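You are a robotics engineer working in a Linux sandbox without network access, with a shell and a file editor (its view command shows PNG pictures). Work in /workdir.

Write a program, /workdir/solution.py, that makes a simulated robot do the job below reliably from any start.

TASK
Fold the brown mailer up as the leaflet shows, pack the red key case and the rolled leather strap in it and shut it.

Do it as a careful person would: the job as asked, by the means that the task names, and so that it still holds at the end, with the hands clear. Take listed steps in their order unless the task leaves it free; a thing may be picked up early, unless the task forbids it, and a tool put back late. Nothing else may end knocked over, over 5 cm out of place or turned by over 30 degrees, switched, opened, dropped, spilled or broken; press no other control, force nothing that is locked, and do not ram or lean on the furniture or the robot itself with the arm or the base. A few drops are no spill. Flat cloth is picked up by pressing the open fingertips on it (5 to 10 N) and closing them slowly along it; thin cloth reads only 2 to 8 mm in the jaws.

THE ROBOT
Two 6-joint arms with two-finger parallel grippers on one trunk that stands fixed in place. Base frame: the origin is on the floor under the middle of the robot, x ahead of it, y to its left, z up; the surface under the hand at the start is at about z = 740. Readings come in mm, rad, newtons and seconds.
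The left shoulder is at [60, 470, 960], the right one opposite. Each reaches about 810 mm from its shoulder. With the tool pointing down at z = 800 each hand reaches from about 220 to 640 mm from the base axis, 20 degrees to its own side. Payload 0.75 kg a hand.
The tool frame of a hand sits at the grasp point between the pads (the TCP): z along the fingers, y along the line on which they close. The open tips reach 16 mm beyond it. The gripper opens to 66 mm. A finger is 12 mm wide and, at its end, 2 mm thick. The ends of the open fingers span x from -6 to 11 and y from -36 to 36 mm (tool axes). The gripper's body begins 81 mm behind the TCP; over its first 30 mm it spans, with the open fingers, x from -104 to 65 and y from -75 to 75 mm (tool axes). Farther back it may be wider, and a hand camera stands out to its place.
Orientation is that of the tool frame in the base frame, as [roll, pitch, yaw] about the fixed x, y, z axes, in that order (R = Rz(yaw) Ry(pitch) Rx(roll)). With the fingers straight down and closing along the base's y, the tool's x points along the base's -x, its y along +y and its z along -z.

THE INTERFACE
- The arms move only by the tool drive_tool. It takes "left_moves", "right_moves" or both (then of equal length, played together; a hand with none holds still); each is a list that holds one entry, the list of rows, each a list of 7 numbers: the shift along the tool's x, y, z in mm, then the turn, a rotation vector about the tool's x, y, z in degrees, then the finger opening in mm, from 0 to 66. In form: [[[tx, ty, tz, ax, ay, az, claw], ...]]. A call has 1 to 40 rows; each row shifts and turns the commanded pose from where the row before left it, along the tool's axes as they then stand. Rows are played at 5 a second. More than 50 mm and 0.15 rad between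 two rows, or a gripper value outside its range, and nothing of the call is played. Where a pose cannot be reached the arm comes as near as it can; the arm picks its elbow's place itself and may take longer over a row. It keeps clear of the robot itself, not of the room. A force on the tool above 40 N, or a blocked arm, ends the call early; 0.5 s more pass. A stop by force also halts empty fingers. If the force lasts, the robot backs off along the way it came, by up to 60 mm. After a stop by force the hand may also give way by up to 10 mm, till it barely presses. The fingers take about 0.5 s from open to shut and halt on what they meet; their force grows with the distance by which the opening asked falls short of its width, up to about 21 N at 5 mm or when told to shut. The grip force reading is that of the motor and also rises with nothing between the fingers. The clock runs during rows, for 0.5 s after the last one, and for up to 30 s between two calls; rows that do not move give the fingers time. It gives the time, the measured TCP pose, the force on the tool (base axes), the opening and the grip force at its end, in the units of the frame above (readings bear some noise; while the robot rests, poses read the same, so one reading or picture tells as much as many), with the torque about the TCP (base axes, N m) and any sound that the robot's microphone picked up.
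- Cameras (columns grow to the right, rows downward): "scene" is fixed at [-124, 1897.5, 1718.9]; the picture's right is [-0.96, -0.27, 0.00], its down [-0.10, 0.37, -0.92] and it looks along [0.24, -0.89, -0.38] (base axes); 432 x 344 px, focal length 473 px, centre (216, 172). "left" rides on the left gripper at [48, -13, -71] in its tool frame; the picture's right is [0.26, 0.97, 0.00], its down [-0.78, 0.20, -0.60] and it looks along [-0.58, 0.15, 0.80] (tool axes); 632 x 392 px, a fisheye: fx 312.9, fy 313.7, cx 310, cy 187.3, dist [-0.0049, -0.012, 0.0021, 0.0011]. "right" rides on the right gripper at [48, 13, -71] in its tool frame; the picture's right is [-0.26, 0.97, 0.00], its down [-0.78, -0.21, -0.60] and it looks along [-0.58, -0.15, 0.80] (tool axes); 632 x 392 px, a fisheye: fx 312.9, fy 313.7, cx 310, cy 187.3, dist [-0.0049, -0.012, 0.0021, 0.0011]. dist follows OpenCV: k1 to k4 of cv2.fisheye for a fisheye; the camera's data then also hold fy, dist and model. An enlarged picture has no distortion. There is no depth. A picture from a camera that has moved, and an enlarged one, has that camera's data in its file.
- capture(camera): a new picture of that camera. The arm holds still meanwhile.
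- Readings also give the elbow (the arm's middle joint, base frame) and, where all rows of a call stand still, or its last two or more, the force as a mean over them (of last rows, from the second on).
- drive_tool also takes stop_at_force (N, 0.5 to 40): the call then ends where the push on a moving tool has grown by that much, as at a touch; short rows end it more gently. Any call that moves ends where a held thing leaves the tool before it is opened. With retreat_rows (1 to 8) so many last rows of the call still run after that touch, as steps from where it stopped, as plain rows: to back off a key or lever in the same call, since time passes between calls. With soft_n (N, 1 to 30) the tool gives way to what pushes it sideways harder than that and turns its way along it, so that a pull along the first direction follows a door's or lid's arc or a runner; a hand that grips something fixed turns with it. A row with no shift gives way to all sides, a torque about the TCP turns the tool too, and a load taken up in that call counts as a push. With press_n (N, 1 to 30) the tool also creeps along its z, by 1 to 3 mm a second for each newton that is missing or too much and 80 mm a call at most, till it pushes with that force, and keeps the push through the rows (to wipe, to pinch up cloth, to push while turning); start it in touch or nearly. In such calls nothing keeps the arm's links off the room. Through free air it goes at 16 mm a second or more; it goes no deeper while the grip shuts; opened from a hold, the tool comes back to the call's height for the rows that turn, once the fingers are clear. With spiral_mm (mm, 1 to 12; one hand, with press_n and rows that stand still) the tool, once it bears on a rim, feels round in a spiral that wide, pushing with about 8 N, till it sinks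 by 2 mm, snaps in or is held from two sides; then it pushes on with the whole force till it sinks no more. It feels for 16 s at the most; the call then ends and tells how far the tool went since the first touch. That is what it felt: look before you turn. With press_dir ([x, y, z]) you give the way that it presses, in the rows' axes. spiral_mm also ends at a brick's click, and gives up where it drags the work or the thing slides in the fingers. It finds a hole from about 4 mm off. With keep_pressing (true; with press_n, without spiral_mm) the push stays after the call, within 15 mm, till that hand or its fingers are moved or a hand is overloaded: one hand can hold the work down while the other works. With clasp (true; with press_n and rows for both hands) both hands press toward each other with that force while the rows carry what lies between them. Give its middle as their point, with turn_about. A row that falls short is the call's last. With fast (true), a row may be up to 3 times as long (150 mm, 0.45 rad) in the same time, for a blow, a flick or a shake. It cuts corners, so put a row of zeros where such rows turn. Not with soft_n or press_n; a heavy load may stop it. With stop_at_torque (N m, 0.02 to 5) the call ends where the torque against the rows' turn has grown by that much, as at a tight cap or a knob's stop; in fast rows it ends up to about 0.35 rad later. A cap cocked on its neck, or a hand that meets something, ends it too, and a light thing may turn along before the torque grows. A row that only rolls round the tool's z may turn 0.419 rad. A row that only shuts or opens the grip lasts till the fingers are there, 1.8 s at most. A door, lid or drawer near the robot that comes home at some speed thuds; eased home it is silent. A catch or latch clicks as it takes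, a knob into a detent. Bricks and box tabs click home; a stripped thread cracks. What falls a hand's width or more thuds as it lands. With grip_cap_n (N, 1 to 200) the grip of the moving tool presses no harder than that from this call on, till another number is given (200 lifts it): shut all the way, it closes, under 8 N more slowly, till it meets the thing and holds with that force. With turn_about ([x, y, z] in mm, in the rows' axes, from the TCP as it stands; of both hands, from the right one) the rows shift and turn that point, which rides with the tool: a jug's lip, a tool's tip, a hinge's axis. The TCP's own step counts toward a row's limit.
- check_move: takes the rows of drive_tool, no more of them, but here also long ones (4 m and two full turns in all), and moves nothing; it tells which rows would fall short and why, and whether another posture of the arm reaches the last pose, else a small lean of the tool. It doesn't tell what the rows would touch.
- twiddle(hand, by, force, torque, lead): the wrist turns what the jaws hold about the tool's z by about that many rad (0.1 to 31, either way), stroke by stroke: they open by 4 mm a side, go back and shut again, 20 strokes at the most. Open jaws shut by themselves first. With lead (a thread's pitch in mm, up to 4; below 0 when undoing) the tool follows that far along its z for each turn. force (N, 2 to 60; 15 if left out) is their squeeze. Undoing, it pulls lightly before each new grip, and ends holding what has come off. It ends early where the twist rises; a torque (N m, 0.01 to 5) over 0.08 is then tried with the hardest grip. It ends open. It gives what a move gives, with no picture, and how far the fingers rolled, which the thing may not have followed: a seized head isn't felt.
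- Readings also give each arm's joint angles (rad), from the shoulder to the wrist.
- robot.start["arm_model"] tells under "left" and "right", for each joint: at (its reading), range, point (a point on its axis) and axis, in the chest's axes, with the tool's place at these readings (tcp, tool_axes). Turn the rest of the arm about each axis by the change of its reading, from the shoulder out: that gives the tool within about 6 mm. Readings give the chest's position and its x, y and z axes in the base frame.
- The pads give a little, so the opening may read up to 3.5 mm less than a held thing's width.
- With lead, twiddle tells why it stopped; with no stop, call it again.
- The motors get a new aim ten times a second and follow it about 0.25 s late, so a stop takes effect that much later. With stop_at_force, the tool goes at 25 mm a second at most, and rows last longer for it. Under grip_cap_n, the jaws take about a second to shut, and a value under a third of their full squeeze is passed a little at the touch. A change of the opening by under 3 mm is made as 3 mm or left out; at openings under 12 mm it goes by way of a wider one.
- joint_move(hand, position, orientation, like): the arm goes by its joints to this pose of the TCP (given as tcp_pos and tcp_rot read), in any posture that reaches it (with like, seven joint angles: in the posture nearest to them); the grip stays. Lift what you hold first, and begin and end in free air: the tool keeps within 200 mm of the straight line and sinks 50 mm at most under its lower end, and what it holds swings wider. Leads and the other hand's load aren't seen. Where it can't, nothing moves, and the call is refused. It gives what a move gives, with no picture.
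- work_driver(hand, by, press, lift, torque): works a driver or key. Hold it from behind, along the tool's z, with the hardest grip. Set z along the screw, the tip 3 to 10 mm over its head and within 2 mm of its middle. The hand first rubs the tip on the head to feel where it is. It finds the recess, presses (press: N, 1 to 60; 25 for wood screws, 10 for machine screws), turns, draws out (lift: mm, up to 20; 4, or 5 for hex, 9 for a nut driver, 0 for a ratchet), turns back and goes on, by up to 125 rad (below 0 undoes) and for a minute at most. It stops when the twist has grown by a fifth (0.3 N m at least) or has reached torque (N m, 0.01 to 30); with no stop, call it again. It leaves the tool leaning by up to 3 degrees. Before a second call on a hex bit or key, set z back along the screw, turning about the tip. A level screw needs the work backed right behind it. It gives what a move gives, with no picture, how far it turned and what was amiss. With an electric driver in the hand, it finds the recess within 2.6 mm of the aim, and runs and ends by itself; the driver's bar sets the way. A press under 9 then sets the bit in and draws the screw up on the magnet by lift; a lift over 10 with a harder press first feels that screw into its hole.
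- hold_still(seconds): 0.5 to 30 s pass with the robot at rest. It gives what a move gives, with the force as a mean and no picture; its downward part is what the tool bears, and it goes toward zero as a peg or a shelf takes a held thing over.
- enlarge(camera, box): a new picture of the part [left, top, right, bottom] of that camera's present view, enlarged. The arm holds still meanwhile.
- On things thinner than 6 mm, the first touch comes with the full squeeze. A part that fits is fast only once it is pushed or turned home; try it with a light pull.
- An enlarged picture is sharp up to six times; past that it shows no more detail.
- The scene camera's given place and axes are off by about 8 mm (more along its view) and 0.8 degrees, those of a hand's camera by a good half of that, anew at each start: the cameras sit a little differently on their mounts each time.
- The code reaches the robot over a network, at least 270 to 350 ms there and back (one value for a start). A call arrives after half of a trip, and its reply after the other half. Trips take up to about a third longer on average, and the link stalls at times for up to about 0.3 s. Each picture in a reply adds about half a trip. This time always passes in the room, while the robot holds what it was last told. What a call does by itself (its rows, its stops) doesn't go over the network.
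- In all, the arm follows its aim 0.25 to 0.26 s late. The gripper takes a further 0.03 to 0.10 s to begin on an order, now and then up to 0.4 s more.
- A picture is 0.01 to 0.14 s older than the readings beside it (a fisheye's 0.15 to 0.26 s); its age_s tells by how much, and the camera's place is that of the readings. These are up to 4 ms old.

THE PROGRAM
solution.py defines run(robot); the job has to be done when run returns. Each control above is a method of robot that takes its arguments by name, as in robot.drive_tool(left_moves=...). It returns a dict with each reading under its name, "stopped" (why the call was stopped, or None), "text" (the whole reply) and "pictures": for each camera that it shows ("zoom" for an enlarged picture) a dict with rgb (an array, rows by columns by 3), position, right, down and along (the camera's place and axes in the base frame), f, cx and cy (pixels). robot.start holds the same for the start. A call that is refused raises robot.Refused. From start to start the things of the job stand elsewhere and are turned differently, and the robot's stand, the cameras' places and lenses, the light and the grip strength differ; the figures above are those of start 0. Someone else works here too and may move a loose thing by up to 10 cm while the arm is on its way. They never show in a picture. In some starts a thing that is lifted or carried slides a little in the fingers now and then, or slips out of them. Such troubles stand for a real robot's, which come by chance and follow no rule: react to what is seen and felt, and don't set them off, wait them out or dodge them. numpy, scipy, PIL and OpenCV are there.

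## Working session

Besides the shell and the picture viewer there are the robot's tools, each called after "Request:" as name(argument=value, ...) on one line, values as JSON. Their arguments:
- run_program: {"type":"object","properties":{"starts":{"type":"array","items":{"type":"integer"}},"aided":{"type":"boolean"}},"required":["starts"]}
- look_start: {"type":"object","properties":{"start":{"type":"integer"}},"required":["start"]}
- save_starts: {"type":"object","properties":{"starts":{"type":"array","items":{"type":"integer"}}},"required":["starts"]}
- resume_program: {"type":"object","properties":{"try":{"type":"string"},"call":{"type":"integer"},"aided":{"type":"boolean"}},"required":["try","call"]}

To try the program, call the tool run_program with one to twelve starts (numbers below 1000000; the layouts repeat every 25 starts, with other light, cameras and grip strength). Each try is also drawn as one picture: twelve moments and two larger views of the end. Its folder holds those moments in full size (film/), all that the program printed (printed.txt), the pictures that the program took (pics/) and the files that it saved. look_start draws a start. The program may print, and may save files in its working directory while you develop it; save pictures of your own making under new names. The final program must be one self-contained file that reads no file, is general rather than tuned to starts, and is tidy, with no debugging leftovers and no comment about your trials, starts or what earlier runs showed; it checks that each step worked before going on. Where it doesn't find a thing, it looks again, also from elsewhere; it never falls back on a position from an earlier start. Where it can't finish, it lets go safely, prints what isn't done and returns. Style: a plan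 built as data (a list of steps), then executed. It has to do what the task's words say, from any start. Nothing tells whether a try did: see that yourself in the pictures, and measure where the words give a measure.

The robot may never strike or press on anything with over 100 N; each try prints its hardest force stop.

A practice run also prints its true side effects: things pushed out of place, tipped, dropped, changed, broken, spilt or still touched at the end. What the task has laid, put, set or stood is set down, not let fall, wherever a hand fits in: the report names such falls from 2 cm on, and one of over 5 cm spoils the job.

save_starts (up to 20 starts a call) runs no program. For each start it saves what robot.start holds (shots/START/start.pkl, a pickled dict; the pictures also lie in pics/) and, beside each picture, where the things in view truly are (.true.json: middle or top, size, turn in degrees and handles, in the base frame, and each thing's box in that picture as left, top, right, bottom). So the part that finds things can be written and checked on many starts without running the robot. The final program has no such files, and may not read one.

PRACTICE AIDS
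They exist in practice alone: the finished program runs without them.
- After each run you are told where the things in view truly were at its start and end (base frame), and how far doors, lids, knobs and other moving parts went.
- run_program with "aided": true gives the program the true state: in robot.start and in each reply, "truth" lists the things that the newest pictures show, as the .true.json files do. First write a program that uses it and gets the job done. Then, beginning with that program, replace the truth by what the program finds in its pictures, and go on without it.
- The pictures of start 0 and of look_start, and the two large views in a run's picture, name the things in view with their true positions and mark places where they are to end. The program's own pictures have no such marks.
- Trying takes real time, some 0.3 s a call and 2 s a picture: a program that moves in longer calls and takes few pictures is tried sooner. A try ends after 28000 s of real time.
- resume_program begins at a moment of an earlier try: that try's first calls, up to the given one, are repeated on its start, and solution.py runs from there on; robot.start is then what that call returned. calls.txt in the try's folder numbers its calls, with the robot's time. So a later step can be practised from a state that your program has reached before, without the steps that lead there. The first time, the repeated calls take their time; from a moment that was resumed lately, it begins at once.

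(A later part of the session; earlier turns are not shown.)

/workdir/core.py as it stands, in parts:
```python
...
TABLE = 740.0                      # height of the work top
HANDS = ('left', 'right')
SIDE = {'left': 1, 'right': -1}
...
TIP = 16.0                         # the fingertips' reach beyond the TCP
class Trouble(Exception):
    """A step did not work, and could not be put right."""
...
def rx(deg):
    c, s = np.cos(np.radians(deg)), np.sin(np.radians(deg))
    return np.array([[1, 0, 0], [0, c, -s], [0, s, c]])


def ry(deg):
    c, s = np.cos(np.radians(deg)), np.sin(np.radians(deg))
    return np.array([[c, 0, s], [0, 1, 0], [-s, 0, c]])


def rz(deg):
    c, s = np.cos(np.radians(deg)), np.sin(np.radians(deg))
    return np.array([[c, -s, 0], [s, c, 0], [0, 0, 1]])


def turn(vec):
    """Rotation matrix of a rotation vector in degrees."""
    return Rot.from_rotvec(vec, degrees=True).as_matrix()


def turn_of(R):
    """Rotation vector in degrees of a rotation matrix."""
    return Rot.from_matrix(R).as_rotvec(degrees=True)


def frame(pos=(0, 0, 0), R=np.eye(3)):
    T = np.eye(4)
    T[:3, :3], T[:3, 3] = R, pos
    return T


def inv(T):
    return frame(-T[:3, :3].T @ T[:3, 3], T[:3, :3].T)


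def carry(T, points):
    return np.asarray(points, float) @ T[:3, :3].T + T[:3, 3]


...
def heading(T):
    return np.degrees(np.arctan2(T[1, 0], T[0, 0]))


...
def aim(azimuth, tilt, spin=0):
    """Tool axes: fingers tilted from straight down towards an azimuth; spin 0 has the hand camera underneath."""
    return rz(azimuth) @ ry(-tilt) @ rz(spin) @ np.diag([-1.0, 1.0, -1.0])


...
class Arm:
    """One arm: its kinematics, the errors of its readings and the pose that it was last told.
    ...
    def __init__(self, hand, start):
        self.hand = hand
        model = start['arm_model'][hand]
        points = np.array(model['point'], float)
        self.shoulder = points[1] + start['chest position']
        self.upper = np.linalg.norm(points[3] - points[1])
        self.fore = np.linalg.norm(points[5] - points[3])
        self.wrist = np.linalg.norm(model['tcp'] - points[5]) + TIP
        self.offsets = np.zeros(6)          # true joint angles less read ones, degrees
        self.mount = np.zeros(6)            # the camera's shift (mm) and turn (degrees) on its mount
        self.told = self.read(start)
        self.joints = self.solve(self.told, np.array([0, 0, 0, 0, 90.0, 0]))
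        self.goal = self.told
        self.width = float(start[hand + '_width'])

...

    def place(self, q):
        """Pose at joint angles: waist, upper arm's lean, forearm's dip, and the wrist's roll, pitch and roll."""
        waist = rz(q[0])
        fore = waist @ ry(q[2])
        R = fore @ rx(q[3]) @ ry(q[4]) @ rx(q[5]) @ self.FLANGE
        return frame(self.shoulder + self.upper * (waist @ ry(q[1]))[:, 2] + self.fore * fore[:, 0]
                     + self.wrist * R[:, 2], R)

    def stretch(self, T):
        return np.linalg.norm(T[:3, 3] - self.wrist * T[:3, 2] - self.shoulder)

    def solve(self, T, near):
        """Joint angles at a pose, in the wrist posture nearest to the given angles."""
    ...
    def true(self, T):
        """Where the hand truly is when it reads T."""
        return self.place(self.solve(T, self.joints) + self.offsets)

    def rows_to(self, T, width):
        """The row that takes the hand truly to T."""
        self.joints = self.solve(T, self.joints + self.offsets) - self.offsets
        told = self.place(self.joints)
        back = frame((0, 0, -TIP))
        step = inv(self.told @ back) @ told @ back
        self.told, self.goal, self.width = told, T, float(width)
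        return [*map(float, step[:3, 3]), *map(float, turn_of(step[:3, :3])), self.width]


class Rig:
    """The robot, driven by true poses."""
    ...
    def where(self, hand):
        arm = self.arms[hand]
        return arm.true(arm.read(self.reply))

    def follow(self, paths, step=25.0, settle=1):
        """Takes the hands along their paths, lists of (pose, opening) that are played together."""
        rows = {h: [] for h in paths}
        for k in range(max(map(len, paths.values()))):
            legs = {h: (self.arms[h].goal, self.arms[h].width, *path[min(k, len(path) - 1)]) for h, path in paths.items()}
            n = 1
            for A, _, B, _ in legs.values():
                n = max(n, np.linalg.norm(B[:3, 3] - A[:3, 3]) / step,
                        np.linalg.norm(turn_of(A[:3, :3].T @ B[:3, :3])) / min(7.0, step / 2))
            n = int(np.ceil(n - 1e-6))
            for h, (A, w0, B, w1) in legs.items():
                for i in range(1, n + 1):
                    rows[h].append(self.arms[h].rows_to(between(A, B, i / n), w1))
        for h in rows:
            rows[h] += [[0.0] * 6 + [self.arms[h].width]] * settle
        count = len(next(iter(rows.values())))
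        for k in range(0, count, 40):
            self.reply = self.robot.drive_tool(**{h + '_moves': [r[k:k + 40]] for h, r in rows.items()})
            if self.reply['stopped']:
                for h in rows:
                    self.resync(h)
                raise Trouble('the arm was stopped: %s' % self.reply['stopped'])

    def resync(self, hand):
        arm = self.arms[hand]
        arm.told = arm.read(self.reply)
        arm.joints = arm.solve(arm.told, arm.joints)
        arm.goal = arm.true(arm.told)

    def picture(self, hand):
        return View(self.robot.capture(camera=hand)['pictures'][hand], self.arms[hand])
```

```bash
cd /workdir; cat > vis.py <<'E'

# ---------------------------------------------------------------- pictures

def camera_mount(hand):
    s = SIDE[hand]
    right, along = np.array([0.2564 * s, 0.9666, 0]), np.array([-0.5767, 0.153 * s, 0.8025])
    R = Rot.from_matrix(np.column_stack([right, np.cross(along, right), along])).as_matrix()
    return frame((48, -12.7 * s, -71.3 - TIP), R)


class View:
    """A picture of a hand camera."""

    def __init__(self, picture, arm):
        self.lens = picture
        self.arm = arm
        axes = np.column_stack([picture[k] for k in ('right', 'down', 'along')])
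        read = frame(picture['position'], Rot.from_matrix(axes).as_matrix()) @ inv(camera_mount(arm.hand))
        self.joints = arm.solve(read, arm.joints)
        self.rgb = cv2.GaussianBlur(picture['rgb'].astype(np.float32), (0, 0), 0.7)
        self.light = self.rgb.mean(-1)
        dark = cv2.morphologyEx((self.light < 58).astype(np.uint8), cv2.MORPH_OPEN, np.ones((5, 5)))
        self.hidden = cv2.dilate(dark, np.ones((5, 5))) > 0
        self.warm = np.where(self.hidden, np.nan, self.rgb[..., 0] - self.rgb[..., 2])
        self.card = np.clip((self.warm / (self.light + 10) - 0.1) * 6, -1, 1)

    def pose(self, offsets=None, mount=None):
        """The camera's true pose."""
        offsets = self.arm.offsets if offsets is None else offsets
        mount = self.arm.mount if mount is None else mount
        return self.arm.place(self.joints + offsets) @ frame(mount[:3], turn(mount[3:])) @ camera_mount(self.arm.hand)

    def pixels(self, X):
        """Projects points given in the camera's frame."""
        c = self.lens
        r = np.hypot(X[..., 0], X[..., 1]) + 1e-9
        a = np.arctan2(r, X[..., 2])
        s = a * np.polyval([*c['dist'][::-1], 1], a * a) / r
        return np.stack([c['cx'] + c['f'] * X[..., 0] * s, c['cy'] + c['fy'] * X[..., 1] * s], -1)


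def sample(image, pixels):
    flat = pixels.reshape(-1, pixels.shape[-2], 2).astype(np.float32)
    out = cv2.remap(image, flat[..., 0], flat[..., 1], cv2.INTER_LINEAR, borderValue=[np.nan] * 3)
    return out.reshape(pixels.shape[:-1] + image.shape[2:])


def look_pose(hand, target, distance, R):
    """The hand's pose, with axes R, that shows the target just above the fingertips in its picture."""
    mount = camera_mount(hand)
    ray = mount[:3, :3] @ [0, -0.2, 0.98]
    return frame(target - R @ (mount[:3, 3] + distance * ray), R)


# ---------------------------------------------------------------- the flat blank

RIM = [[(-106, 0), (-107.5, 5.5), (-111.5, 9.5), (-117, 11), (-117, 86), (-115.5, 86), (-113, 110), (-99.5, 135),
        (-61, 135)],
       [(-55.3, 137), (-55.3, 152.5), (-51, 152.5), (-48.5, 219.8), (-39, 219.8)], [(-18, 219.8), (18, 219.8)],
       [(39, 219.8), (48.5, 219.8), (51, 152.5), (55.3, 152.5), (55.3, 137)],
       [(61, 135), (99.5, 135), (113, 110), (115, 92)],
       [(123, 92), (126, 98), (137, 112), (150, 123), (165, 131.5), (197, 131.5), (215.5, 78), (222.5, 78),
        (222.5, 72.5), (259, 72.5), (266.7, 71), (273.1, 66.6), (277.5, 60.2), (279, 52.5), (279, 0)]]


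def rim_points():
    points, normals = [], []
    for line in RIM:
        for a, b in zip(np.array(line[:-1], float), np.array(line[1:], float)):
            length = np.linalg.norm(b - a)
            n, t = max(1, int(length / 5)), (b - a) / length
            for p in a + np.outer((np.arange(n) + 0.5) / n, b - a):
                for s in (1, -1):
                    points.append([p[0], s * p[1], 3])
                    normals.append([-t[1], s * t[0], 0])
    return np.array(points), np.array(normals)


RIM_POINTS, RIM_NORMALS = rim_points()


def rim_score(view, T, margin):
    """How well the blank at pose(s) T in the camera's frame has card just inside its rim and none outside."""
    def at(points):
        return sample(view.card, view.pixels(np.einsum('...ij,pj->...pi', T[..., :3, :3], points) + T[..., None, :3, 3]))
    inside = at(RIM_POINTS - margin * RIM_NORMALS)
    return np.nansum(inside - at(RIM_POINTS + margin * RIM_NORMALS), -1) + 0.3 * np.nansum(inside, -1)


def search_blank(view):
    """The blank's rough pose in the base frame."""
    eye = inv(view.pose())
    best = frame((350, -50, TABLE))
    for reach, stride, swing, notch, margin in ((190, 15, 72, 8, 14), (20, 5, 8, 2, 7)):
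        shifts = np.arange(-reach, reach + 1, stride)
        found = []
        for yaw in heading(best) + np.arange(-swing, swing + 1, notch):
            poses = np.array([frame(best[:3, 3] + (x, y, 0), rz(yaw)) for x in shifts for y in shifts])
            scores = rim_score(view, eye @ poses, margin)
            found.append((scores.max(), poses[scores.argmax()]))
        best = max(found, key=lambda f: f[0])[1]
    return best


def fit_blank(view, guess, swing):
    """The flat blank's pose in the camera's frame, from its rim; None if the picture doesn't show it."""
    T = inv(view.pose()) @ guess
    angles = np.arange(-swing, swing + 0.1)
    poses = np.array([frame(R=turn((a, b, c))) @ T for a in angles for b in angles for c in (-swing / 2, 0, swing / 2)])
    T = poses[rim_score(view, poses, 4).argmax()]
    along = np.cross(RIM_NORMALS, [0, 0, 1])
    for radius in (14, 10, 6, 4, 3, 3):
        here = view.pixels(carry(T, RIM_POINTS))
        normal = (view.pixels(carry(T, RIM_POINTS + along)) - here) @ [[0, 1], [-1, 0]]
        outward = view.pixels(carry(T, RIM_POINTS + RIM_NORMALS)) - here
        normal *= (np.sign((normal * outward).sum(1)) / np.linalg.norm(normal, axis=1))[:, None]
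        spots = np.arange(-radius - 1, radius + 1.1, 0.5)
        profile = sample(view.warm, here[:, None] + spots[None, :, None] * normal[:, None])
        drop, spots = profile[:, :-4] - profile[:, 4:], spots[2:-2]
        seen = ~np.isnan(drop).any(1)
        drop = np.nan_to_num(drop)
        weight = np.clip(drop - 0.6 * drop.max(1)[:, None], 0, None) * (abs(spots - spots[drop.argmax(1)][:, None]) < 2.1)
        edge = here + ((weight @ spots) / (weight.sum(1) + 1e-9))[:, None] * normal
        good = seen & (drop.max(1) > 8)
        if good.sum() < 40:
            return None

        def misses(x):
            moved = frame(x[:3], turn(x[3:] / 5)) @ T
            return ((view.pixels(carry(moved, RIM_POINTS[good])) - edge[good]) * normal[good]).sum(1)
        fit = least_squares(misses, np.zeros(6), loss='cauchy', f_scale=max(0.6, radius / 6))
        T = frame(fit.x[:3], turn(fit.x[3:] / 5)) @ T
    return T if (abs(fit.fun) < 1).sum() > max(40, 0.7 * seen.sum()) else None


def calibrate(arms, sightings, box):
    """Fits the arms' errors and the blank's pose to sightings (view, blank in the camera's frame)."""
    spread = np.array([1, 1, 1, 3, 3, 3, 4, 4, 4, 0.5, 0.5, 0.5])

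    def unpack(x):
        return (frame(box[:3, 3] + (x[0], x[1], 0), rz(heading(box) + x[2])),
                {h: x[3 + 12 * k:15 + 12 * k] for k, h in enumerate(HANDS)})

    def misses(x):
        pose, errors = unpack(x)
        out = [errors[h] / spread for h in HANDS]
        for view, seen in sightings:
            e = errors[view.arm.hand]
            model = inv(view.pose(e[:6], e[6:])) @ pose
            middle = carry(inv(seen), (0, 0, 0.8 * np.linalg.norm(seen[:3, 3])))
            out += [(carry(model, middle) - carry(seen, middle)) / 0.5, turn_of(model[:3, :3] @ seen[:3, :3].T) / 0.15]
        return np.concatenate(out)
    x = np.concatenate([np.zeros(3)] + [np.r_[arms[h].offsets, arms[h].mount] for h in HANDS])
    fit = least_squares(misses, x, loss='soft_l1', f_scale=3)
    pose, errors = unpack(fit.x)
    for h in HANDS:
        arms[h].offsets, arms[h].mount = errors[h][:6], errors[h][6:]
    return pose, np.sqrt(np.mean(fit.fun[24:] ** 2))


# Views of the blank: azimuth from the arm's own, tilt, spin, distance, and the point looked at (u, v to the hand's side)
SURVEY = [(0, 0, 0, 300, (50, 30)), (0, 5, 75, 260, (50, 60)), (0, 30, 80, 240, (60, 60)), (35, 30, 60, 230, (60, 60)),
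          (30, 25, -10, 230, (20, 50)), (0, 28, -70, 230, (40, 60)), (-35, 30, -70, 240, (40, 60)),
          (0, -5, -50, 230, (40, 110))]


def park_pose(hand):
    return frame((300, 300 * SIDE[hand], 950), aim(-40 * SIDE[hand], 0))


def survey(rig):
    """Finds the blank and learns the arms' errors from pictures of it."""
    rig.follow({h: [(park_pose(h), 66)] for h in HANDS}, step=40)
    box, sightings = frame((350, -100, TABLE)), []
    for hand in ('right', 'left'):
        arm, s = rig.arms[hand], SIDE[hand]
        for k, (azimuth, tilt, spin, distance, (u, v)) in enumerate(SURVEY):
            target = carry(box, (u, s * v, 0))
            own = np.degrees(np.arctan2(*(target - arm.shoulder)[1::-1]))
            pose = look_pose(hand, target, distance, aim(own - s * azimuth, tilt, s * spin))
            while arm.stretch(pose) > 585:
                pose[:2, 3] -= 5 * rz(own)[:2, 0]
            rig.follow({hand: [(pose, 66)]}, step=40, settle=2)
            view = rig.picture(hand)
            seen = fit_blank(view, search_blank(view) if k == 0 else box, 4 if k == 0 else 7)
            if seen is not None:
                sightings.append((view, seen))
                box, misfit = calibrate(rig.arms, sightings, box)
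            else:
                print('no fit', hand, k)
        rig.follow({hand: [(park_pose(hand), 66)]}, step=40)
    print('box', box[:3, 3], heading(box), 'misfit', misfit)
    for h in HANDS:
        print(h, rig.arms[h].offsets, rig.arms[h].mount)
    return box, sightings
E
cat > dev.py <<'E'

import pickle, time, os, json
np.set_printoptions(precision=1, suppress=True, linewidth=220)
SHORT = lambda n: n.replace('brown mailer ', '').replace('right ', 'R').replace('left ', 'L').replace(' wall', '').replace(' ear', 'E').replace('lid wing', 'wing').replace('wall top', 'top').replace('tuck ', '')
class Spy:
    def __init__(s, robot, n=0):
        s._r, s.n, s.start, s.Refused, s.truth = robot, n, robot.start, robot.Refused, robot.start.get('truth')
    def __getattr__(s, k):
        f = getattr(s._r, k)
        def g(**a):
            r = f(**a); s.n += 1; s.truth = r.get('truth', s.truth)
            if 'sound' in r['text'] or 'click' in r['text'] or 'thud' in r['text']:
                print('  SOUND', s.n, [l for l in r['text'].split('\n') if 'sound' in l or 'click' in l or 'thud' in l])
            return r
        return g
def tbox(rig):
    T = {t['name']: t for t in rig.robot.truth or []}
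    return T
def tell(rig, tag='', box=None, hands=HANDS):
    T = tbox(rig); m = T.get('brown mailer')
    s = '[%d %.0fs] %s ' % (rig.robot.n, rig.reply['t'], tag)
    if m: s += 'box %s %s t%s ' % (m['centre'], m['yaw'] + 90, m['tilt'])
    s += ' '.join('%s=%d' % (SHORT(k), round(T[k]['now'])) for k in sorted(T) if 'now' in T[k] and abs(T[k]['now']) > .5)
    for h in hands:
        W = rig.where(h); g = rig.arms[h].goal; B = inv(box) if box is not None else np.eye(4)
        s += '\n     %s tip %s err %s F %s w %s' % (h[0], carry(B, W[:3, 3]), B[:3, :3] @ (W - g)[:3, 3], B[:3, :3] @ rig.reply[h + '_ft_force'], rig.reply[h + '_width'])
    print(s)
def snap(rig, P=None, half=170):
    c = rig.scene; P = np.array(P if P is not None else (370, 0, 790.)); d = P - c['position']
    q = np.array([c['cx'] + c['f'] * (d @ c['right']) / (d @ c['along']), c['cy'] + c['f'] * (d @ c['down']) / (d @ c['along'])]); s = half * c['f'] / np.linalg.norm(d)
    return rig.robot.enlarge(camera='scene', box=[int(max(0, q[0] - s * 1.25)), int(max(0, q[1] - s)), int(min(432, q[0] + s * 1.25)), int(min(344, q[1] + s))])
def save(rig, tag, **extra):
    d = dict(arms={h: dict(a.__dict__) for h, a in rig.arms.items()}, n=rig.robot.n, scene=rig.scene, reply={k: v for k, v in rig.reply.items() if k != 'pictures'}, extra=extra)
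    pickle.dump(d, open('st_%s.pkl' % tag, 'wb')); print('saved', tag, 'at call', rig.robot.n)
def fresh(robot):
    rig = Rig(Spy(robot)); rig.scene = {k: v for k, v in robot.start['pictures']['scene'].items() if k != 'rgb'}
    return rig
def load(robot, path):
    d = pickle.load(open('/workdir/runs/' + path, 'rb'))
    rig = Rig.__new__(Rig); rig.robot = Spy(robot, d['n']); rig.reply = d['reply']; rig.scene = d['scene']; rig.arms = {}
    for h in HANDS:
        rig.arms[h] = Arm.__new__(Arm); rig.arms[h].__dict__.update(d['arms'][h])
    return rig, d['extra']
E
cat > mk.sh <<'E'
#!/bin/bash
cd /workdir; cat core.py vis.py dev.py "$@" > solution.py; python3 -c "import solution"
E
chmod +x mk.sh
cat > e1.py <<'E'
def run(robot):
    rig=fresh(robot)
    t=time.time(); box,s=survey(rig); print('real',time.time()-t)
    tell(rig)
    rig.follow({h:[(park_pose(h),0)] for h in HANDS})
    save(rig,'cal',box=box)
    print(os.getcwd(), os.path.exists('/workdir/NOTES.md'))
    print(rig.robot.capture(camera='left').keys())
E
./mk.sh e1.py
```

```text
(no output)
```

Request:
run_program(starts=[0,13], aided=true)

```text
start 0: the program ran to its end; ended at 72 s after 37 calls; force stops 0; side effects: none; picture: runs/007_start0/film.png
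truly, at the start (base frame, mm): brown mailer middle [321.0, -48.0, 741.0], turned -89.0 degrees; red key case middle [351.0, -379.0, 748.0], turned 94.0 degrees; brown mailer inside top [325.0, -48.0, 743.0], turned -89.0 degrees; rolled leather strap middle [370.0, 283.0, 751.0], turned -90.0 degrees; brown mailer right inner wall middle [324.0, -237.0, 741.0], turned to 0.0 degrees (shut 90.0, open 0.0); brown mailer right wall top middle [323.0, -203.0, 741.0], turned to 0.0 degrees (shut 90.0, open 0.0); brown mailer right back ear middle [407.0, -155.0, 741.0], turned to 0.0 degrees (shut 90.0, open 0.0); brown mailer left front ear middle [234.0, 59.0, 741.0], turned to -0.0 degrees (shut 90.0, open 0.0); brown mailer left wall top middle [318.0, 107.0, 741.0], turned to 0.0 degrees (shut 90.0, open 0.0); brown mailer left outer wall middle [318.0, 72.0, 741.0], turned to -0.0 degrees (shut 90.0, open 0.0); brown mailer left inner wall middle [317.0, 141.0, 741.0], turned to 0.0 degrees (shut 90.0, open 0.0); brown mailer right outer wall middle [323.0, -168.0, 741.0], turned to -0.0 degrees (shut 90.0, open 0.0); brown mailer right lid wing middle [492.0, -145.0, 741.0], turned to 0.0 degrees (shut 90.0, open 0.0); brown mailer left back ear middle [403.0, 62.0, 741.0], turned to 0.0 degrees (shut 90.0, open 0.0); brown mailer front wall middle [235.0, -50.0, 741.0], turned to 0.0 degrees (shut 90.0, open 0.0); brown mailer right front ear middle [238.0, -158.0, 741.0], turned to -0.0 degrees (shut 90.0, open 0.0)
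truly, at the end (base frame, mm): brown mailer middle [321.0, -48.0, 741.0], turned -89.0 degrees; red key case middle [351.0, -379.0, 748.0], turned 94.0 degrees; brown mailer inside top [325.0, -48.0, 743.0], turned -89.0 degrees; rolled leather strap middle [370.0, 283.0, 751.0], turned -90.0 degrees; brown mailer right inner wall middle [324.0, -237.0, 741.0], turned to 0.0 degrees (shut 90.0, open 0.0); brown mailer right wall top middle [323.0, -203.0, 741.0], turned to 0.0 degrees (shut 90.0, open 0.0); brown mailer right outer wall middle [323.0, -168.0, 741.0], turned to -0.0 degrees (shut 90.0, open 0.0); brown mailer right front ear middle [238.0, -158.0, 741.0], turned to -0.0 degrees (shut 90.0, open 0.0); brown mailer left inner wall middle [317.0, 141.0, 741.0], turned to 0.0 degrees (shut 90.0, open 0.0); brown mailer left wall top middle [318.0, 107.0, 741.0], turned to 0.0 degrees (shut 90.0, open 0.0); brown mailer right back ear middle [407.0, -155.0, 741.0], turned to 0.0 degrees (shut 90.0, open 0.0); brown mailer left outer wall middle [318.0, 72.0, 741.0], turned to -0.0 degrees (shut 90.0, open 0.0); brown mailer left front ear middle [234.0, 59.0, 741.0], turned to -0.0 degrees (shut 90.0, open 0.0); brown mailer front wall middle [235.0, -50.0, 741.0], turned to 0.0 degrees (shut 90.0, open 0.0); brown mailer back wall middle [406.0, -47.0, 741.0], turned to -0.0 degrees (shut 90.0, open 0.0); brown mailer tuck flap middle [570.0, -44.0, 741.0], turned to -0.0 degrees (shut 90.0, open 0.0)
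truly, parts that move: brown mailer right inner wall turns from 90 (shut) to 0 (open) degrees: 0 at the start, 0 to 0 on the way, 0 at the end; brown mailer right wall top turns from 90 (shut) to 0 (open) degrees: 0 at the start, 0 to 0 on the way, 0 at the end; brown mailer right back ear turns from 90 (shut) to 0 (open) degrees: 0 at the start, 0 to 0 on the way, 0 at the end; brown mailer left front ear turns from 90 (shut) to 0 (open) degrees: -0 at the start, -0 to -0 on the way, -0 at the end; brown mailer left wall top turns from 90 (shut) to 0 (open) degrees: 0 at the start, 0 to 0 on the way, 0 at the end; brown mailer left outer wall turns from 90 (shut) to 0 (open) degrees: -0 at the start, -0 to -0 on the way, -0 at the end; brown mailer left inner wall turns from 90 (shut) to 0 (open) degrees: 0 at the start, 0 to 0 on the way, 0 at the end; brown mailer right outer wall turns from 90 (shut) to 0 (open) degrees: -0 at the start, -0 to -0 on the way, -0 at the end
box [331.3 -45.2 740. ] 1.4493628205656972 misfit 0.6483480260786213
left [ 0.2 -0.2 -0.1  1.2 -1.8  0.8] [-4.6 -0.6 -5.1  0.3 -0.5  0. ]
right [-0.5 -0.3 -0.4  3.4 -3.9  1.4] [-0.1 -2.3  2.9  0.1  0.   0. ]
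real 76.40150475502014
[35 70s]  box [321.0, -48.0, 741.0] 1.0 t0 
     l tip [300.9 297.3 948.8] err [ 0.9 -2.7 -1.2] F [ 6.2 -5.  -0.8] w 66.0
     r tip [ 301.6 -301.9  949.1] err [ 1.6 -1.9 -0.9] F [ 2.1  1.8 -0.7] w 66.0
saved cal at call 36
/workdir/runs/007_start0 True
dict_keys(['stopped', 'text', 'taken', 'truth', 'pictures'])

start 13: the program crashed; ended at 7 s after 4 calls; force stops 0; side effects: none; picture: runs/007_start13/film.png
truly, at the start (base frame, mm): brown mailer middle [320.0, -93.0, 741.0], turned -85.0 degrees; red key case middle [383.0, -435.0, 748.0], turned 19.0 degrees; brown mailer inside top [324.0, -93.0, 743.0], turned -85.0 degrees; rolled leather strap middle [370.0, 283.0, 751.0], turned -90.0 degrees; brown mailer right inner wall middle [337.0, -281.0, 741.0], turned to 0.0 degrees (shut 90.0, open 0.0); brown mailer right wall top middle [334.0, -247.0, 741.0], turned to 0.0 degrees (shut 90.0, open 0.0); brown mailer right outer wall middle [331.0, -213.0, 741.0], turned to -0.0 degrees (shut 90.0, open 0.0); brown mailer right back ear middle [414.0, -193.0, 741.0], turned to 0.0 degrees (shut 90.0, open 0.0); brown mailer left back ear middle [393.0, 23.0, 741.0], turned to 0.0 degrees (shut 90.0, open 0.0); brown mailer left outer wall middle [308.0, 26.0, 741.0], turned to -0.0 degrees (shut 90.0, open 0.0); brown mailer left wall top middle [305.0, 61.0, 741.0], turned to 0.0 degrees (shut 90.0, open 0.0); brown mailer right front ear middle [246.0, -209.0, 741.0], turned to -0.0 degrees (shut 90.0, open 0.0); brown mailer left inner wall middle [302.0, 95.0, 741.0], turned to 0.0 degrees (shut 90.0, open 0.0); brown mailer left lid wing middle [479.0, 23.0, 741.0], turned to 0.0 degrees (shut 90.0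, open 0.0); brown mailer back wall middle [405.0, -85.0, 741.0], turned to -0.0 degrees (shut 90.0, open 0.0); brown mailer left front ear middle [226.0, 7.0, 741.0], turned to -0.0 degrees (shut 90.0, open 0.0)
truly, at the end (base frame, mm): brown mailer middle [320.0, -93.0, 741.0], turned -85.0 degrees; red key case middle [383.0, -435.0, 748.0], turned 19.0 degrees; brown mailer inside top [324.0, -93.0, 743.0], turned -85.0 degrees; rolled leather strap middle [370.0, 283.0, 751.0], turned -90.0 degrees; brown mailer right outer wall middle [331.0, -213.0, 741.0], turned to -0.0 degrees (shut 90.0, open 0.0); brown mailer right wall top middle [334.0, -247.0, 741.0], turned to 0.0 degrees (shut 90.0, open 0.0); brown mailer right back ear middle [414.0, -193.0, 741.0], turned to 0.0 degrees (shut 90.0, open 0.0); brown mailer right front ear middle [246.0, -209.0, 741.0], turned to -0.0 degrees (shut 90.0, open 0.0); brown mailer back wall middle [405.0, -85.0, 741.0], turned to -0.0 degrees (shut 90.0, open 0.0); brown mailer right inner wall middle [337.0, -281.0, 741.0], turned to 0.0 degrees (shut 90.0, open 0.0); brown mailer front wall middle [235.0, -101.0, 741.0], turned to 0.0 degrees (shut 90.0, open 0.0); brown mailer right lid wing middle [498.0, -177.0, 741.0], turned to 0.0 degrees (shut 90.0, open 0.0); brown mailer lid middle [488.0, -77.0, 741.0], turned to -0.0 degrees (shut 90.0, open 0.0); brown mailer left outer wall middle [308.0, 26.0, 741.0], turned to -0.0 degrees (shut 90.0, open 0.0); brown mailer left back ear middle [393.0, 23.0, 741.0], turned to 0.0 degrees (shut 90.0, open 0.0); brown mailer left front ear middle [226.0, 7.0, 741.0], turned to -0.0 degrees (shut 90.0, open 0.0)
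truly, parts that move: brown mailer right inner wall turns from 90 (shut) to 0 (open) degrees: 0 at the start, 0 to 0 on the way, 0 at the end; brown mailer right wall top turns from 90 (shut) to 0 (open) degrees: 0 at the start, 0 to 0 on the way, 0 at the end; brown mailer right outer wall turns from 90 (shut) to 0 (open) degrees: -0 at the start, -0 to -0 on the way, -0 at the end; brown mailer right back ear turns from 90 (shut) to 0 (open) degrees: 0 at the start, 0 to 0 on the way, 0 at the end; brown mailer left back ear turns from 90 (shut) to 0 (open) degrees: 0 at the start, 0 to 0 on the way, 0 at the end; brown mailer left outer wall turns from 90 (shut) to 0 (open) degrees: -0 at the start, -0 to -0 on the way, -0 at the end; brown mailer left wall top turns from 90 (shut) to 0 (open) degrees: 0 at the start, 0 to 0 on the way, 0 at the end; brown mailer right front ear turns from 90 (shut) to 0 (open) degrees: -0 at the start, -0 to -0 on the way, -0 at the end
Traceback (most recent call last):
  File "solution.py", line 429, in run
    t=time.time(); box,s=survey(rig); print('real',time.time()-t)
                         ~~~~~~^^^^^
  File "solution.py", line 371, in survey
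    rig.follow({hand: [(pose, 66)]}, step=40, settle=2)
    ~~~~~~~~~~^^^^^^^^^^^^^^^^^^^^^^^^^^^^^^^^^^^^^^^^^
  File "solution.py", line 174, in follow
    self.reply = self.robot.drive_tool(**{h + '_moves': [r[k:k + 40]] for h, r in rows.items()})
                 ~~~~~~~~~~~~~~~~~~~~~^^^^^^^^^^^^^^^^^^^^^^^^^^^^^^^^^^^^^^^^^^^^^^^^^^^^^^^^^^
  File "solution.py", line 394, in g
    r = f(**a); s.n += 1; s.truth = r.get('truth', s.truth)
Refused: row 1 steps farther than a row can; nothing moved
```

```bash
cd /workdir; cat > t7.py <<'E'
exec(open('core.py').read()); exec(open('vis.py').read())
import pickle
np.set_printoptions(precision=2,suppress=True,linewidth=220)
for run,box in (('006_start0',frame([321,-48,740],rz(1.0))),('006_start11',frame([332,-81,740],rz(3.7)))):
    st,log=pickle.load(open(f'runs/{run}/log.pkl','rb'))
    arms={h:Arm(h,st) for h in HANDS}; S=[]
    for h,cmd,r,c in log:
        arms[h].joints=arms[h].solve(arms[h].read(r),arms[h].joints); v=View(c,arms[h]); T=fit_blank(v,box,8)
        if T is not None: S.append((v,T,r))
    b,m=calibrate(arms,[s[:2] for s in S],box); print(run,len(S),b[:3,3],heading(b),m)
    for h in HANDS:
      A=arms[h]; D=[s for s in S if s[0].arm.hand==h]
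      for name,idx in (('plain',[]),('base xyz',[12,13,14]),('base tilt',[15,16]),('links',[17,18]),('sag',[19,20,21,22]),('scale',[23]),('tcpshift',[24,25,26]),('all',list(range(12,27)))):
        idx=list(range(12))+idx
        def f(y):
            x=np.zeros(27); x[idx]=y; o=[]
            for v,T,r in D:
                q=v.joints; P=A.place(q); u,fo=A.upper,A.fore
                ax=rz(q[0])[:,1]; com=P[:3,3]-P[:3,2]*130; el=A.shoulder+u*(rz(q[0])@ry(q[1]))[:,2]; w=P[:3,3]-A.wrist*P[:3,2]; F=rz(q[0])@ry(q[2])
                g=lambda p,a: np.cross(com-p,[0,0,-1])@a/300
                s1=x[19]*g(A.shoulder,ax); dq=np.array([0,s1,s1+x[20]*g(el,ax),x[21]*g(w,F[:,0]),x[22]*g(w,(F@rx(q[3]))[:,1]),0])
                A.upper+=x[17];A.fore+=x[18]; C=v.pose(x[:6]+dq,x[6:12]); A.upper,A.fore=u,fo
                C=frame(A.shoulder+x[12:15],turn([x[15],x[16],0]))@frame(-A.shoulder)@C
                C[:3,3]+=F@x[24:27]
                T2=T.copy(); T2[:3,3]*=1+x[23]/100
                M=inv(C)@box; mid=carry(inv(T2),(0,0,0.8*np.linalg.norm(T[:3,3])))
                o+=[carry(M,mid)-carry(T2,mid),turn_of(M[:3,:3]@T2[:3,:3].T)*3]
            return np.r_[np.concatenate(o),y/np.array([3]*6+[8]*3+[1]*3+[10]*15)[idx]]
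        s=least_squares(f,np.zeros(len(idx))); e=s.fun[:6*len(D)].reshape(-1,6)
        print(' ',h,'%-9s'%name,'rms %.2f %.2f'%(np.sqrt((e[:,:3]**2).mean()),np.sqrt((e[:,3:]**2).mean())/3),s.x)
E
python3 t7.py
```

```text
006_start0 28 [334.04 -44.26 740.  ] 1.62648256466534 5.401051196092129
  left plain     rms 0.57 0.18 [-0.84 -0.63  0.31  1.3  -2.05  0.28 -4.37 -1.21 -4.89  0.29 -0.67  0.03]
  left base xyz  rms 0.34 0.09 [-0.26 -0.14  0.01  1.31 -1.93  0.76 -5.01 -0.68 -5.03  0.29 -0.51  0.08 -7.16 -0.65  0.32]
  left base tilt rms 0.56 0.15 [-0.87 -0.59  0.35  1.11 -2.05  0.29 -4.33 -1.25 -4.83  0.39 -0.63  0.03  0.12 -0.29]
  left links     rms 0.48 0.16 [-0.84 -0.3   0.16  1.3  -2.03  0.28 -4.52 -1.26 -5.26  0.25 -0.59  0.03 -0.64 -1.58]
  left sag       rms 0.50 0.17 [-0.87 -1.42 -0.29  1.35 -2.18  0.23 -4.37 -1.15 -3.74  0.29 -0.58  0.03  0.32  0.   -0.51  1.6 ]
  left scale     rms 0.57 0.17 [-0.83 -0.7   0.27  1.29 -2.05  0.3  -4.03 -1.19 -5.02  0.27 -0.65  0.03  0.4 ]
  left tcpshift  rms 0.43 0.10 [-0.36 -0.34  0.11  1.33 -2.02  0.67 -4.54 -0.97 -5.3   0.31 -0.52  0.07 -1.78 -5.2  -1.01]
  left all       rms 0.28 0.09 [-0.31 -0.66  0.04  1.24 -2.    0.72 -4.79 -0.72 -4.73  0.33 -0.44  0.08 -5.56 -0.9  -0.26 -0.12 -0.22 -0.59 -0.08  0.28 -0.33  0.03  0.88  0.07 -0.04 -0.79  0.29]
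  right plain     rms 3.39 1.28 [-0.3   0.97  0.39  4.14 -2.62  1.37  1.43 -2.47 -7.24  0.1  -1.46  0.15]
  right base xyz  rms 2.38 1.00 [ -1.63   1.37  -2.66   3.69  -1.22   0.71   0.98   0.21 -18.09   0.59  -0.07   0.08 -19.3   -3.22 -24.3 ]
  right base tilt rms 3.28 1.19 [-0.14 -4.42 -4.8   4.36 -2.53  1.6   0.33 -2.18 -6.38 -0.37 -1.45  0.18 -4.59  2.57]
  right links     rms 3.01 1.11 [ -0.44   3.12  -0.79   3.92  -2.33   1.47   1.98   1.78 -17.71   0.4   -0.83   0.16 -14.48  -2.47]
  right sag       rms 3.53 1.03 [-0.23 -5.17  3.01  4.16 -2.14  1.57  0.46 -4.55  4.29  0.29 -1.15  0.17  2.73 -9.21  9.87  8.71]
  right scale     rms 3.40 1.26 [ -0.44   1.02   0.25   4.11  -2.57   1.29   3.3   -1.58 -10.14   0.11  -1.38   0.14   1.94]
  right tcpshift  rms 3.24 1.08 [ -1.8    1.5   -2.13   3.68  -0.88   0.54   2.73  -3.63 -11.17   0.24  -0.56   0.06  -1.84  15.71 -16.51]
  right all       rms 1.88 0.79 [ -1.42  -6.49   3.02   4.07  -0.85   0.81   1.43  -1.21 -15.03   0.8   -0.03   0.09 -10.28   2.41 -29.07  -2.77   1.78  -3.    -5.35   2.54 -15.36  -4.98   3.47   1.53  -5.7    1.59   3.99]
006_start11 28 [334.82 -80.22 740.  ] 3.9018138821801456 1.146417280155863
  left plain     rms 0.35 0.08 [-0.16 -0.06 -0.2   0.27  0.3  -1.02  2.28  4.29 -1.55 -0.02  0.26 -0.11]
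  left base xyz  rms 0.33 0.08 [-0.08  0.18 -0.07  0.27  0.18 -0.96  2.09  4.43 -0.98 -0.    0.26 -0.11 -1.18  0.05  2.2 ]
  left base tilt rms 0.34 0.08 [-0.16 -0.25 -0.4   0.3   0.33 -1.02  2.22  4.26 -1.54 -0.02  0.22 -0.11  0.14  0.14]
  left links     rms 0.33 0.08 [-0.15  0.09 -0.22  0.27  0.31 -1.02  2.34  4.24 -1.64 -0.01  0.26 -0.11  0.31 -0.79]
  left sag       rms 0.33 0.08 [-0.16 -0.35 -0.42  0.29  0.32 -1.02  2.27  4.24 -1.24 -0.    0.26 -0.11  0.14 -0.06  0.76  0.14]
  left scale     rms 0.34 0.08 [-0.15 -0.08 -0.23  0.27  0.32 -1.01  2.56  4.36 -1.66 -0.02  0.28 -0.11  0.18]
  left tcpshift  rms 0.31 0.08 [-0.09  0.1   0.12  0.26 -0.01 -0.98  2.33  4.19 -1.53 -0.01  0.24 -0.11 -0.76 -0.46  2.17]
  left all       rms 0.28 0.08 [-0.03 -0.31  0.11  0.32 -0.04 -0.94  2.5   4.73 -0.94  0.03  0.15 -0.1  -0.98 -1.38  0.33  0.37  0.31  0.7  -0.76 -0.07 -0.27  0.33  0.62  0.3  -0.79  0.2   2.45]
  right plain     rms 0.78 0.27 [ 0.74  0.37  0.2  -1.28 -0.5   3.83  0.92 -0.69 -2.06 -0.49 -0.67  0.43]
  right base xyz  rms 0.49 0.21 [ 0.37  0.2  -0.44 -1.39 -0.22  3.58  0.57 -0.03 -4.76 -0.35 -0.39  0.4  -4.4   0.21 -6.55]
  right base tilt rms 0.74 0.23 [ 0.81 -0.74 -0.82 -1.18 -0.48  3.89  0.55 -0.48 -1.57 -0.63 -0.6   0.43 -0.97  0.43]
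  right links     rms 0.67 0.23 [ 0.7   0.67 -0.03 -1.3  -0.48  3.81  0.81  0.31 -4.42 -0.38 -0.55  0.42 -3.65  0.14]
  right sag       rms 0.79 0.21 [ 0.78 -0.39  0.26 -1.35 -0.47  3.92  0.85 -0.88 -0.2  -0.49 -0.61  0.44  0.31 -0.86  2.87  3.29]
  right scale     rms 0.78 0.26 [ 0.71  0.39  0.19 -1.3  -0.52  3.82  1.25 -0.47 -2.77 -0.48 -0.65  0.42  0.46]
  right tcpshift  rms 0.74 0.23 [ 0.46  0.38 -0.38 -1.42 -0.11  3.68  1.03 -0.91 -2.95 -0.44 -0.46  0.41  0.09  2.97 -4.11]
  right all       rms 0.36 0.15 [ 0.39 -1.64 -0.25 -1.31 -0.37  3.58  0.97 -0.39 -2.98 -0.39 -0.28  0.4  -4.63  0.93 -3.18 -0.73  0.36 -1.13  0.27  0.63 -2.25 -2.47  2.38  0.73  0.07 -0.39  0.7 ]
```

```bash
cd /workdir; sed -i "s/arms\[h\].joints=arms\[h\].solve(arms\[h\].read(r),arms\[h\].joints)/j=np.degrees(r[h+'_joint angles']); arms[h].joints=arms[h].solve(arms[h].read(r),np.array([0,0,0,-SIDE[h]*j[4],j[5],-SIDE[h]*j[6]]))/" t7.py; python3 t7.py | grep -v "left \(plain\|base t\|links\|sag\|scale\)"
```

```text
006_start0 28 [333.33 -44.37 740.  ] 1.516084078305486 0.7983220763605862
  left base xyz  rms 0.34 0.09 [-0.26 -0.14  0.01  1.31 -1.93  0.76 -5.01 -0.68 -5.03  0.29 -0.51  0.08 -7.16 -0.65  0.32]
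  left tcpshift  rms 0.43 0.10 [-0.36 -0.34  0.11  1.33 -2.02  0.67 -4.54 -0.97 -5.3   0.31 -0.52  0.07 -1.79 -5.2  -1.01]
  left all       rms 0.28 0.09 [-0.31 -0.66  0.04  1.24 -2.    0.72 -4.79 -0.72 -4.73  0.33 -0.44  0.08 -5.55 -0.9  -0.26 -0.12 -0.22 -0.59 -0.08  0.28 -0.33  0.03  0.88  0.07 -0.04 -0.79  0.29]
  right plain     rms 1.95 0.32 [ 0.12 -1.68  0.19  3.37 -4.11  2.17  0.05 -3.06  4.87  0.04 -0.24  0.24]
  right base xyz  rms 0.38 0.16 [ -1.03   0.15  -0.56   3.18  -3.88   1.34  -0.33  -2.01   1.9    0.11   0.3    0.15 -15.48  -2.14   0.29]
  right base tilt rms 1.82 0.34 [ 0.1  -3.72 -1.84  3.25 -4.05  2.18 -0.17 -2.94  5.15  0.06 -0.35  0.24 -1.49  1.38]
  right links     rms 1.05 0.21 [ 0.02  0.34 -0.39  3.19 -4.    2.21  0.58 -0.3  -2.74  0.16  0.11  0.25 -7.66 -5.21]
  right sag       rms 1.59 0.29 [ 0.14 -2.07 -3.08  3.08 -4.47  2.33  0.44 -2.08  4.38 -0.19 -0.06  0.26  0.15  3.62  2.73  0.29]
  right scale     rms 1.91 0.29 [ 0.   -1.6   0.1   3.35 -4.09  2.08  1.52 -2.34  2.32  0.05 -0.19  0.23  1.53]
  right tcpshift  rms 1.29 0.25 [-0.9  -0.47  0.2   3.14 -4.26  1.42  0.84 -2.68  2.34 -0.13  0.05  0.16 -5.4   9.76  0.1 ]
  right all       rms 0.30 0.13 [ -1.01  -0.07  -1.03   3.04  -3.99   1.39  -0.42  -1.69   0.28   0.17   0.34   0.15 -11.87   2.84  -1.66   0.35  -0.01  -5.24  -1.39   0.22   0.46  -0.26   0.91  -0.99  -0.99  -0.5    0.73]
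006_start11 28 [334.39 -80.32 740.  ] 3.847378247479542 0.6277293908352729
  left base xyz  rms 0.33 0.08 [-0.08  0.18 -0.07  0.27  0.18 -0.96  2.09  4.43 -0.99 -0.    0.26 -0.11 -1.18  0.05  2.2 ]
  left tcpshift  rms 0.31 0.08 [-0.09  0.1   0.12  0.26 -0.01 -0.98  2.33  4.19 -1.53 -0.01  0.24 -0.11 -0.76 -0.46  2.17]
  left all       rms 0.28 0.08 [-0.03 -0.31  0.11  0.32 -0.04 -0.94  2.5   4.73 -0.94  0.03  0.15 -0.1  -0.98 -1.38  0.33  0.37  0.31  0.7  -0.76 -0.07 -0.27  0.33  0.62  0.3  -0.79  0.2   2.45]
  right plain     rms 0.51 0.11 [ 0.82 -0.15  0.17 -1.41 -0.83  3.98  0.75 -0.73  0.29 -0.41 -0.44  0.44]
  right base xyz  rms 0.34 0.09 [ 0.51  0.11 -0.03 -1.45 -0.73  3.73  0.53 -0.43 -0.76 -0.38 -0.33  0.41 -3.52  0.22 -1.07]
  right base tilt rms 0.47 0.09 [ 0.86 -0.63 -0.29 -1.34 -0.79  4.    0.56 -0.61  0.42 -0.5  -0.4   0.44 -0.48  0.15]
  right links     rms 0.40 0.10 [ 0.8   0.18  0.04 -1.44 -0.8   3.98  0.68 -0.08 -1.21 -0.36 -0.37  0.44 -1.93 -0.77]
  right sag       rms 0.46 0.11 [ 0.81  0.16 -0.41 -1.45 -0.94  4.    0.66 -0.27 -0.11 -0.45 -0.44  0.44 -0.2   1.17  1.29 -0.59]
  right scale     rms 0.49 0.11 [ 0.8  -0.13  0.16 -1.43 -0.83  3.97  1.04 -0.54 -0.32 -0.4  -0.42  0.44  0.4 ]
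  right tcpshift  rms 0.44 0.09 [ 0.5   0.02  0.16 -1.49 -0.87  3.74  0.9  -0.63 -0.11 -0.44 -0.34  0.42 -0.85  3.   -0.16]
  right all       rms 0.20 0.08 [ 0.49  0.02 -0.18 -1.33 -0.77  3.69  0.53 -0.34 -1.35 -0.47 -0.26  0.41 -2.75  1.22  0.3  -0.38 -0.   -1.09 -0.07 -0.06  0.04 -0.87 -0.86  0.11 -0.15  0.49 -0.57]
```

```bash
cd /workdir; python3 - <<'E'
import re
s=open('core.py').read()
s=s.replace("""        self.mount = np.zeros(6) ""","""        self.shift = np.zeros(3)            # true place of the shoulder less the read one
        self.mount = np.zeros(6) """)
s=s.replace("""        self.joints = self.solve(self.told, np.array([0, 0, 0, 0, 90.0, 0]))
""","""        self.joints = self.solve(self.told, self.posture(start))
""")
s=s.replace("""    def place(self, q):""","""    def posture(self, reply):
        j = np.degrees(reply[self.hand + '_joint angles'])
        return np.array([0, 0, 0, -SIDE[self.hand] * j[4], j[5], -SIDE[self.hand] * j[6]])

    def place(self, q):""")
s=s.replace("""        return self.place(self.solve(T, self.joints) + self.offsets)""","""        return frame(self.shift) @ self.place(self.solve(T, self.joints) + self.offsets)""")
s=s.replace("self.solve(T, self.joints + self.offsets) - self.offsets","self.solve(frame(-self.shift) @ T, self.joints + self.offsets) - self.offsets")
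s=s.replace("""                raise Trouble('the arm was stopped: %s' % self.reply['stopped'])
""","""                raise Trouble('the arm was stopped: %s' % self.reply['stopped'])
        for h in rows:
            arm = self.arms[h]
            arm.joints = arm.solve(arm.told, arm.posture(self.reply))
""")
s=s.replace("arm.joints = arm.solve(arm.told, arm.joints)\n        arm.goal","arm.joints = arm.solve(arm.told, arm.posture(self.reply))\n        arm.goal")
open('core.py','w').write(s)
s=open('vis.py').read()
s=s.replace('''    def pose(self, offsets=None, mount=None):
        """The camera's true pose."""
        offsets = self.arm.offsets if offsets is None else offsets
        mount = self.arm.mount if mount is None else mount
        return self.arm.place(self.joints + offsets) @ frame(mount[:3], turn(mount[3:])) @ camera_mount(self.arm.hand)
''','''        self.mount = camera_mount(arm.hand)

    def pose(self, errors=None):
        """The camera's true pose, given the arm's errors."""
        e = np.r_[self.arm.offsets, self.arm.shift, self.arm.mount] if errors is None else errors
        return frame(e[6:9]) @ self.arm.place(self.joints + e[:6]) @ self.mount @ frame(e[9:12], turn(e[12:]))
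''').replace("-1, 1)\n\n        self.mount","-1, 1)\n        self.mount")
s=s.replace("np.array([1, 1, 1, 3, 3, 3, 4, 4, 4, 0.5, 0.5, 0.5])","np.array([0.7, 0.7, 0.7, 3, 3, 3, 8, 4, 4, 4, 4, 4, 0.4, 0.4, 0.4])")
s=s.replace("x[3 + 12 * k:15 + 12 * k]","x[3 + 15 * k:18 + 15 * k]")
s=s.replace("""            e = errors[view.arm.hand]
            model = inv(view.pose(e[:6], e[6:])) @ pose""","""            model = inv(view.pose(errors[view.arm.hand])) @ pose""")
s=s.replace("np.r_[arms[h].offsets, arms[h].mount] for","np.r_[arms[h].offsets, arms[h].shift, arms[h].mount] for")
s=s.replace("""        arms[h].offsets, arms[h].mount = errors[h][:6], errors[h][6:]
""","""        arms[h].offsets, arms[h].shift, arms[h].mount = np.split(errors[h], [6, 9])
        arms[h].goal = arms[h].true(arms[h].told)
""").replace("fit.fun[24:]","fit.fun[30:]").replace("rig.arms[h].offsets, rig.arms[h].mount)","rig.arms[h].offsets, rig.arms[h].shift, rig.arms[h].mount)")
open('vis.py','w').write(s)
E
cat > e1.py <<'E'
def run(robot):
    rig=fresh(robot)
    box,s=survey(rig)
    rig.follow({h:[(park_pose(h),0)] for h in HANDS})
    save(rig,'cal',box=box)
    pickle.dump([(v.lens,v.arm.hand,v.joints,T) for v,T in s],open('sight.pkl','wb'))
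    # stiffness: press on the bare table
    h='right'
    for R in (aim(50,0),aim(90,45,90)):
        P=np.array([480,-300,740.]) if R[2,2]<-.9 else np.array([420,-290,740.])
        rig.follow({h:[(frame(P+[0,0,40],R),0)]},settle=2); tell(rig,'above',hands=[h])
        for dz in (10,4,0,-4,-8,-14,-14):
            rig.follow({h:[(frame(P+[0,0,dz],R),0)]},step=10,settle=2); tell(rig,'dz %d'%dz,hands=[h])
        for d in ([5,0],[10,0],[20,0],[20,10],[20,20]):
            rig.follow({h:[(frame(P+[*d,-10],R),0)]},step=10,settle=2); tell(rig,'d %s'%d,hands=[h])
        rig.follow({h:[(frame(P+[20,20,40],R),0)]},settle=2); tell(rig,'above',hands=[h])
E
sed -i "s/s += '\\\\n     %s tip/s += ' | %s tip/" dev.py; sed -i "s/    if m: s += 'box/    if m and box is not None: s += 'box/" dev.py
./mk.sh e1.py
```

```text
(no output)
```

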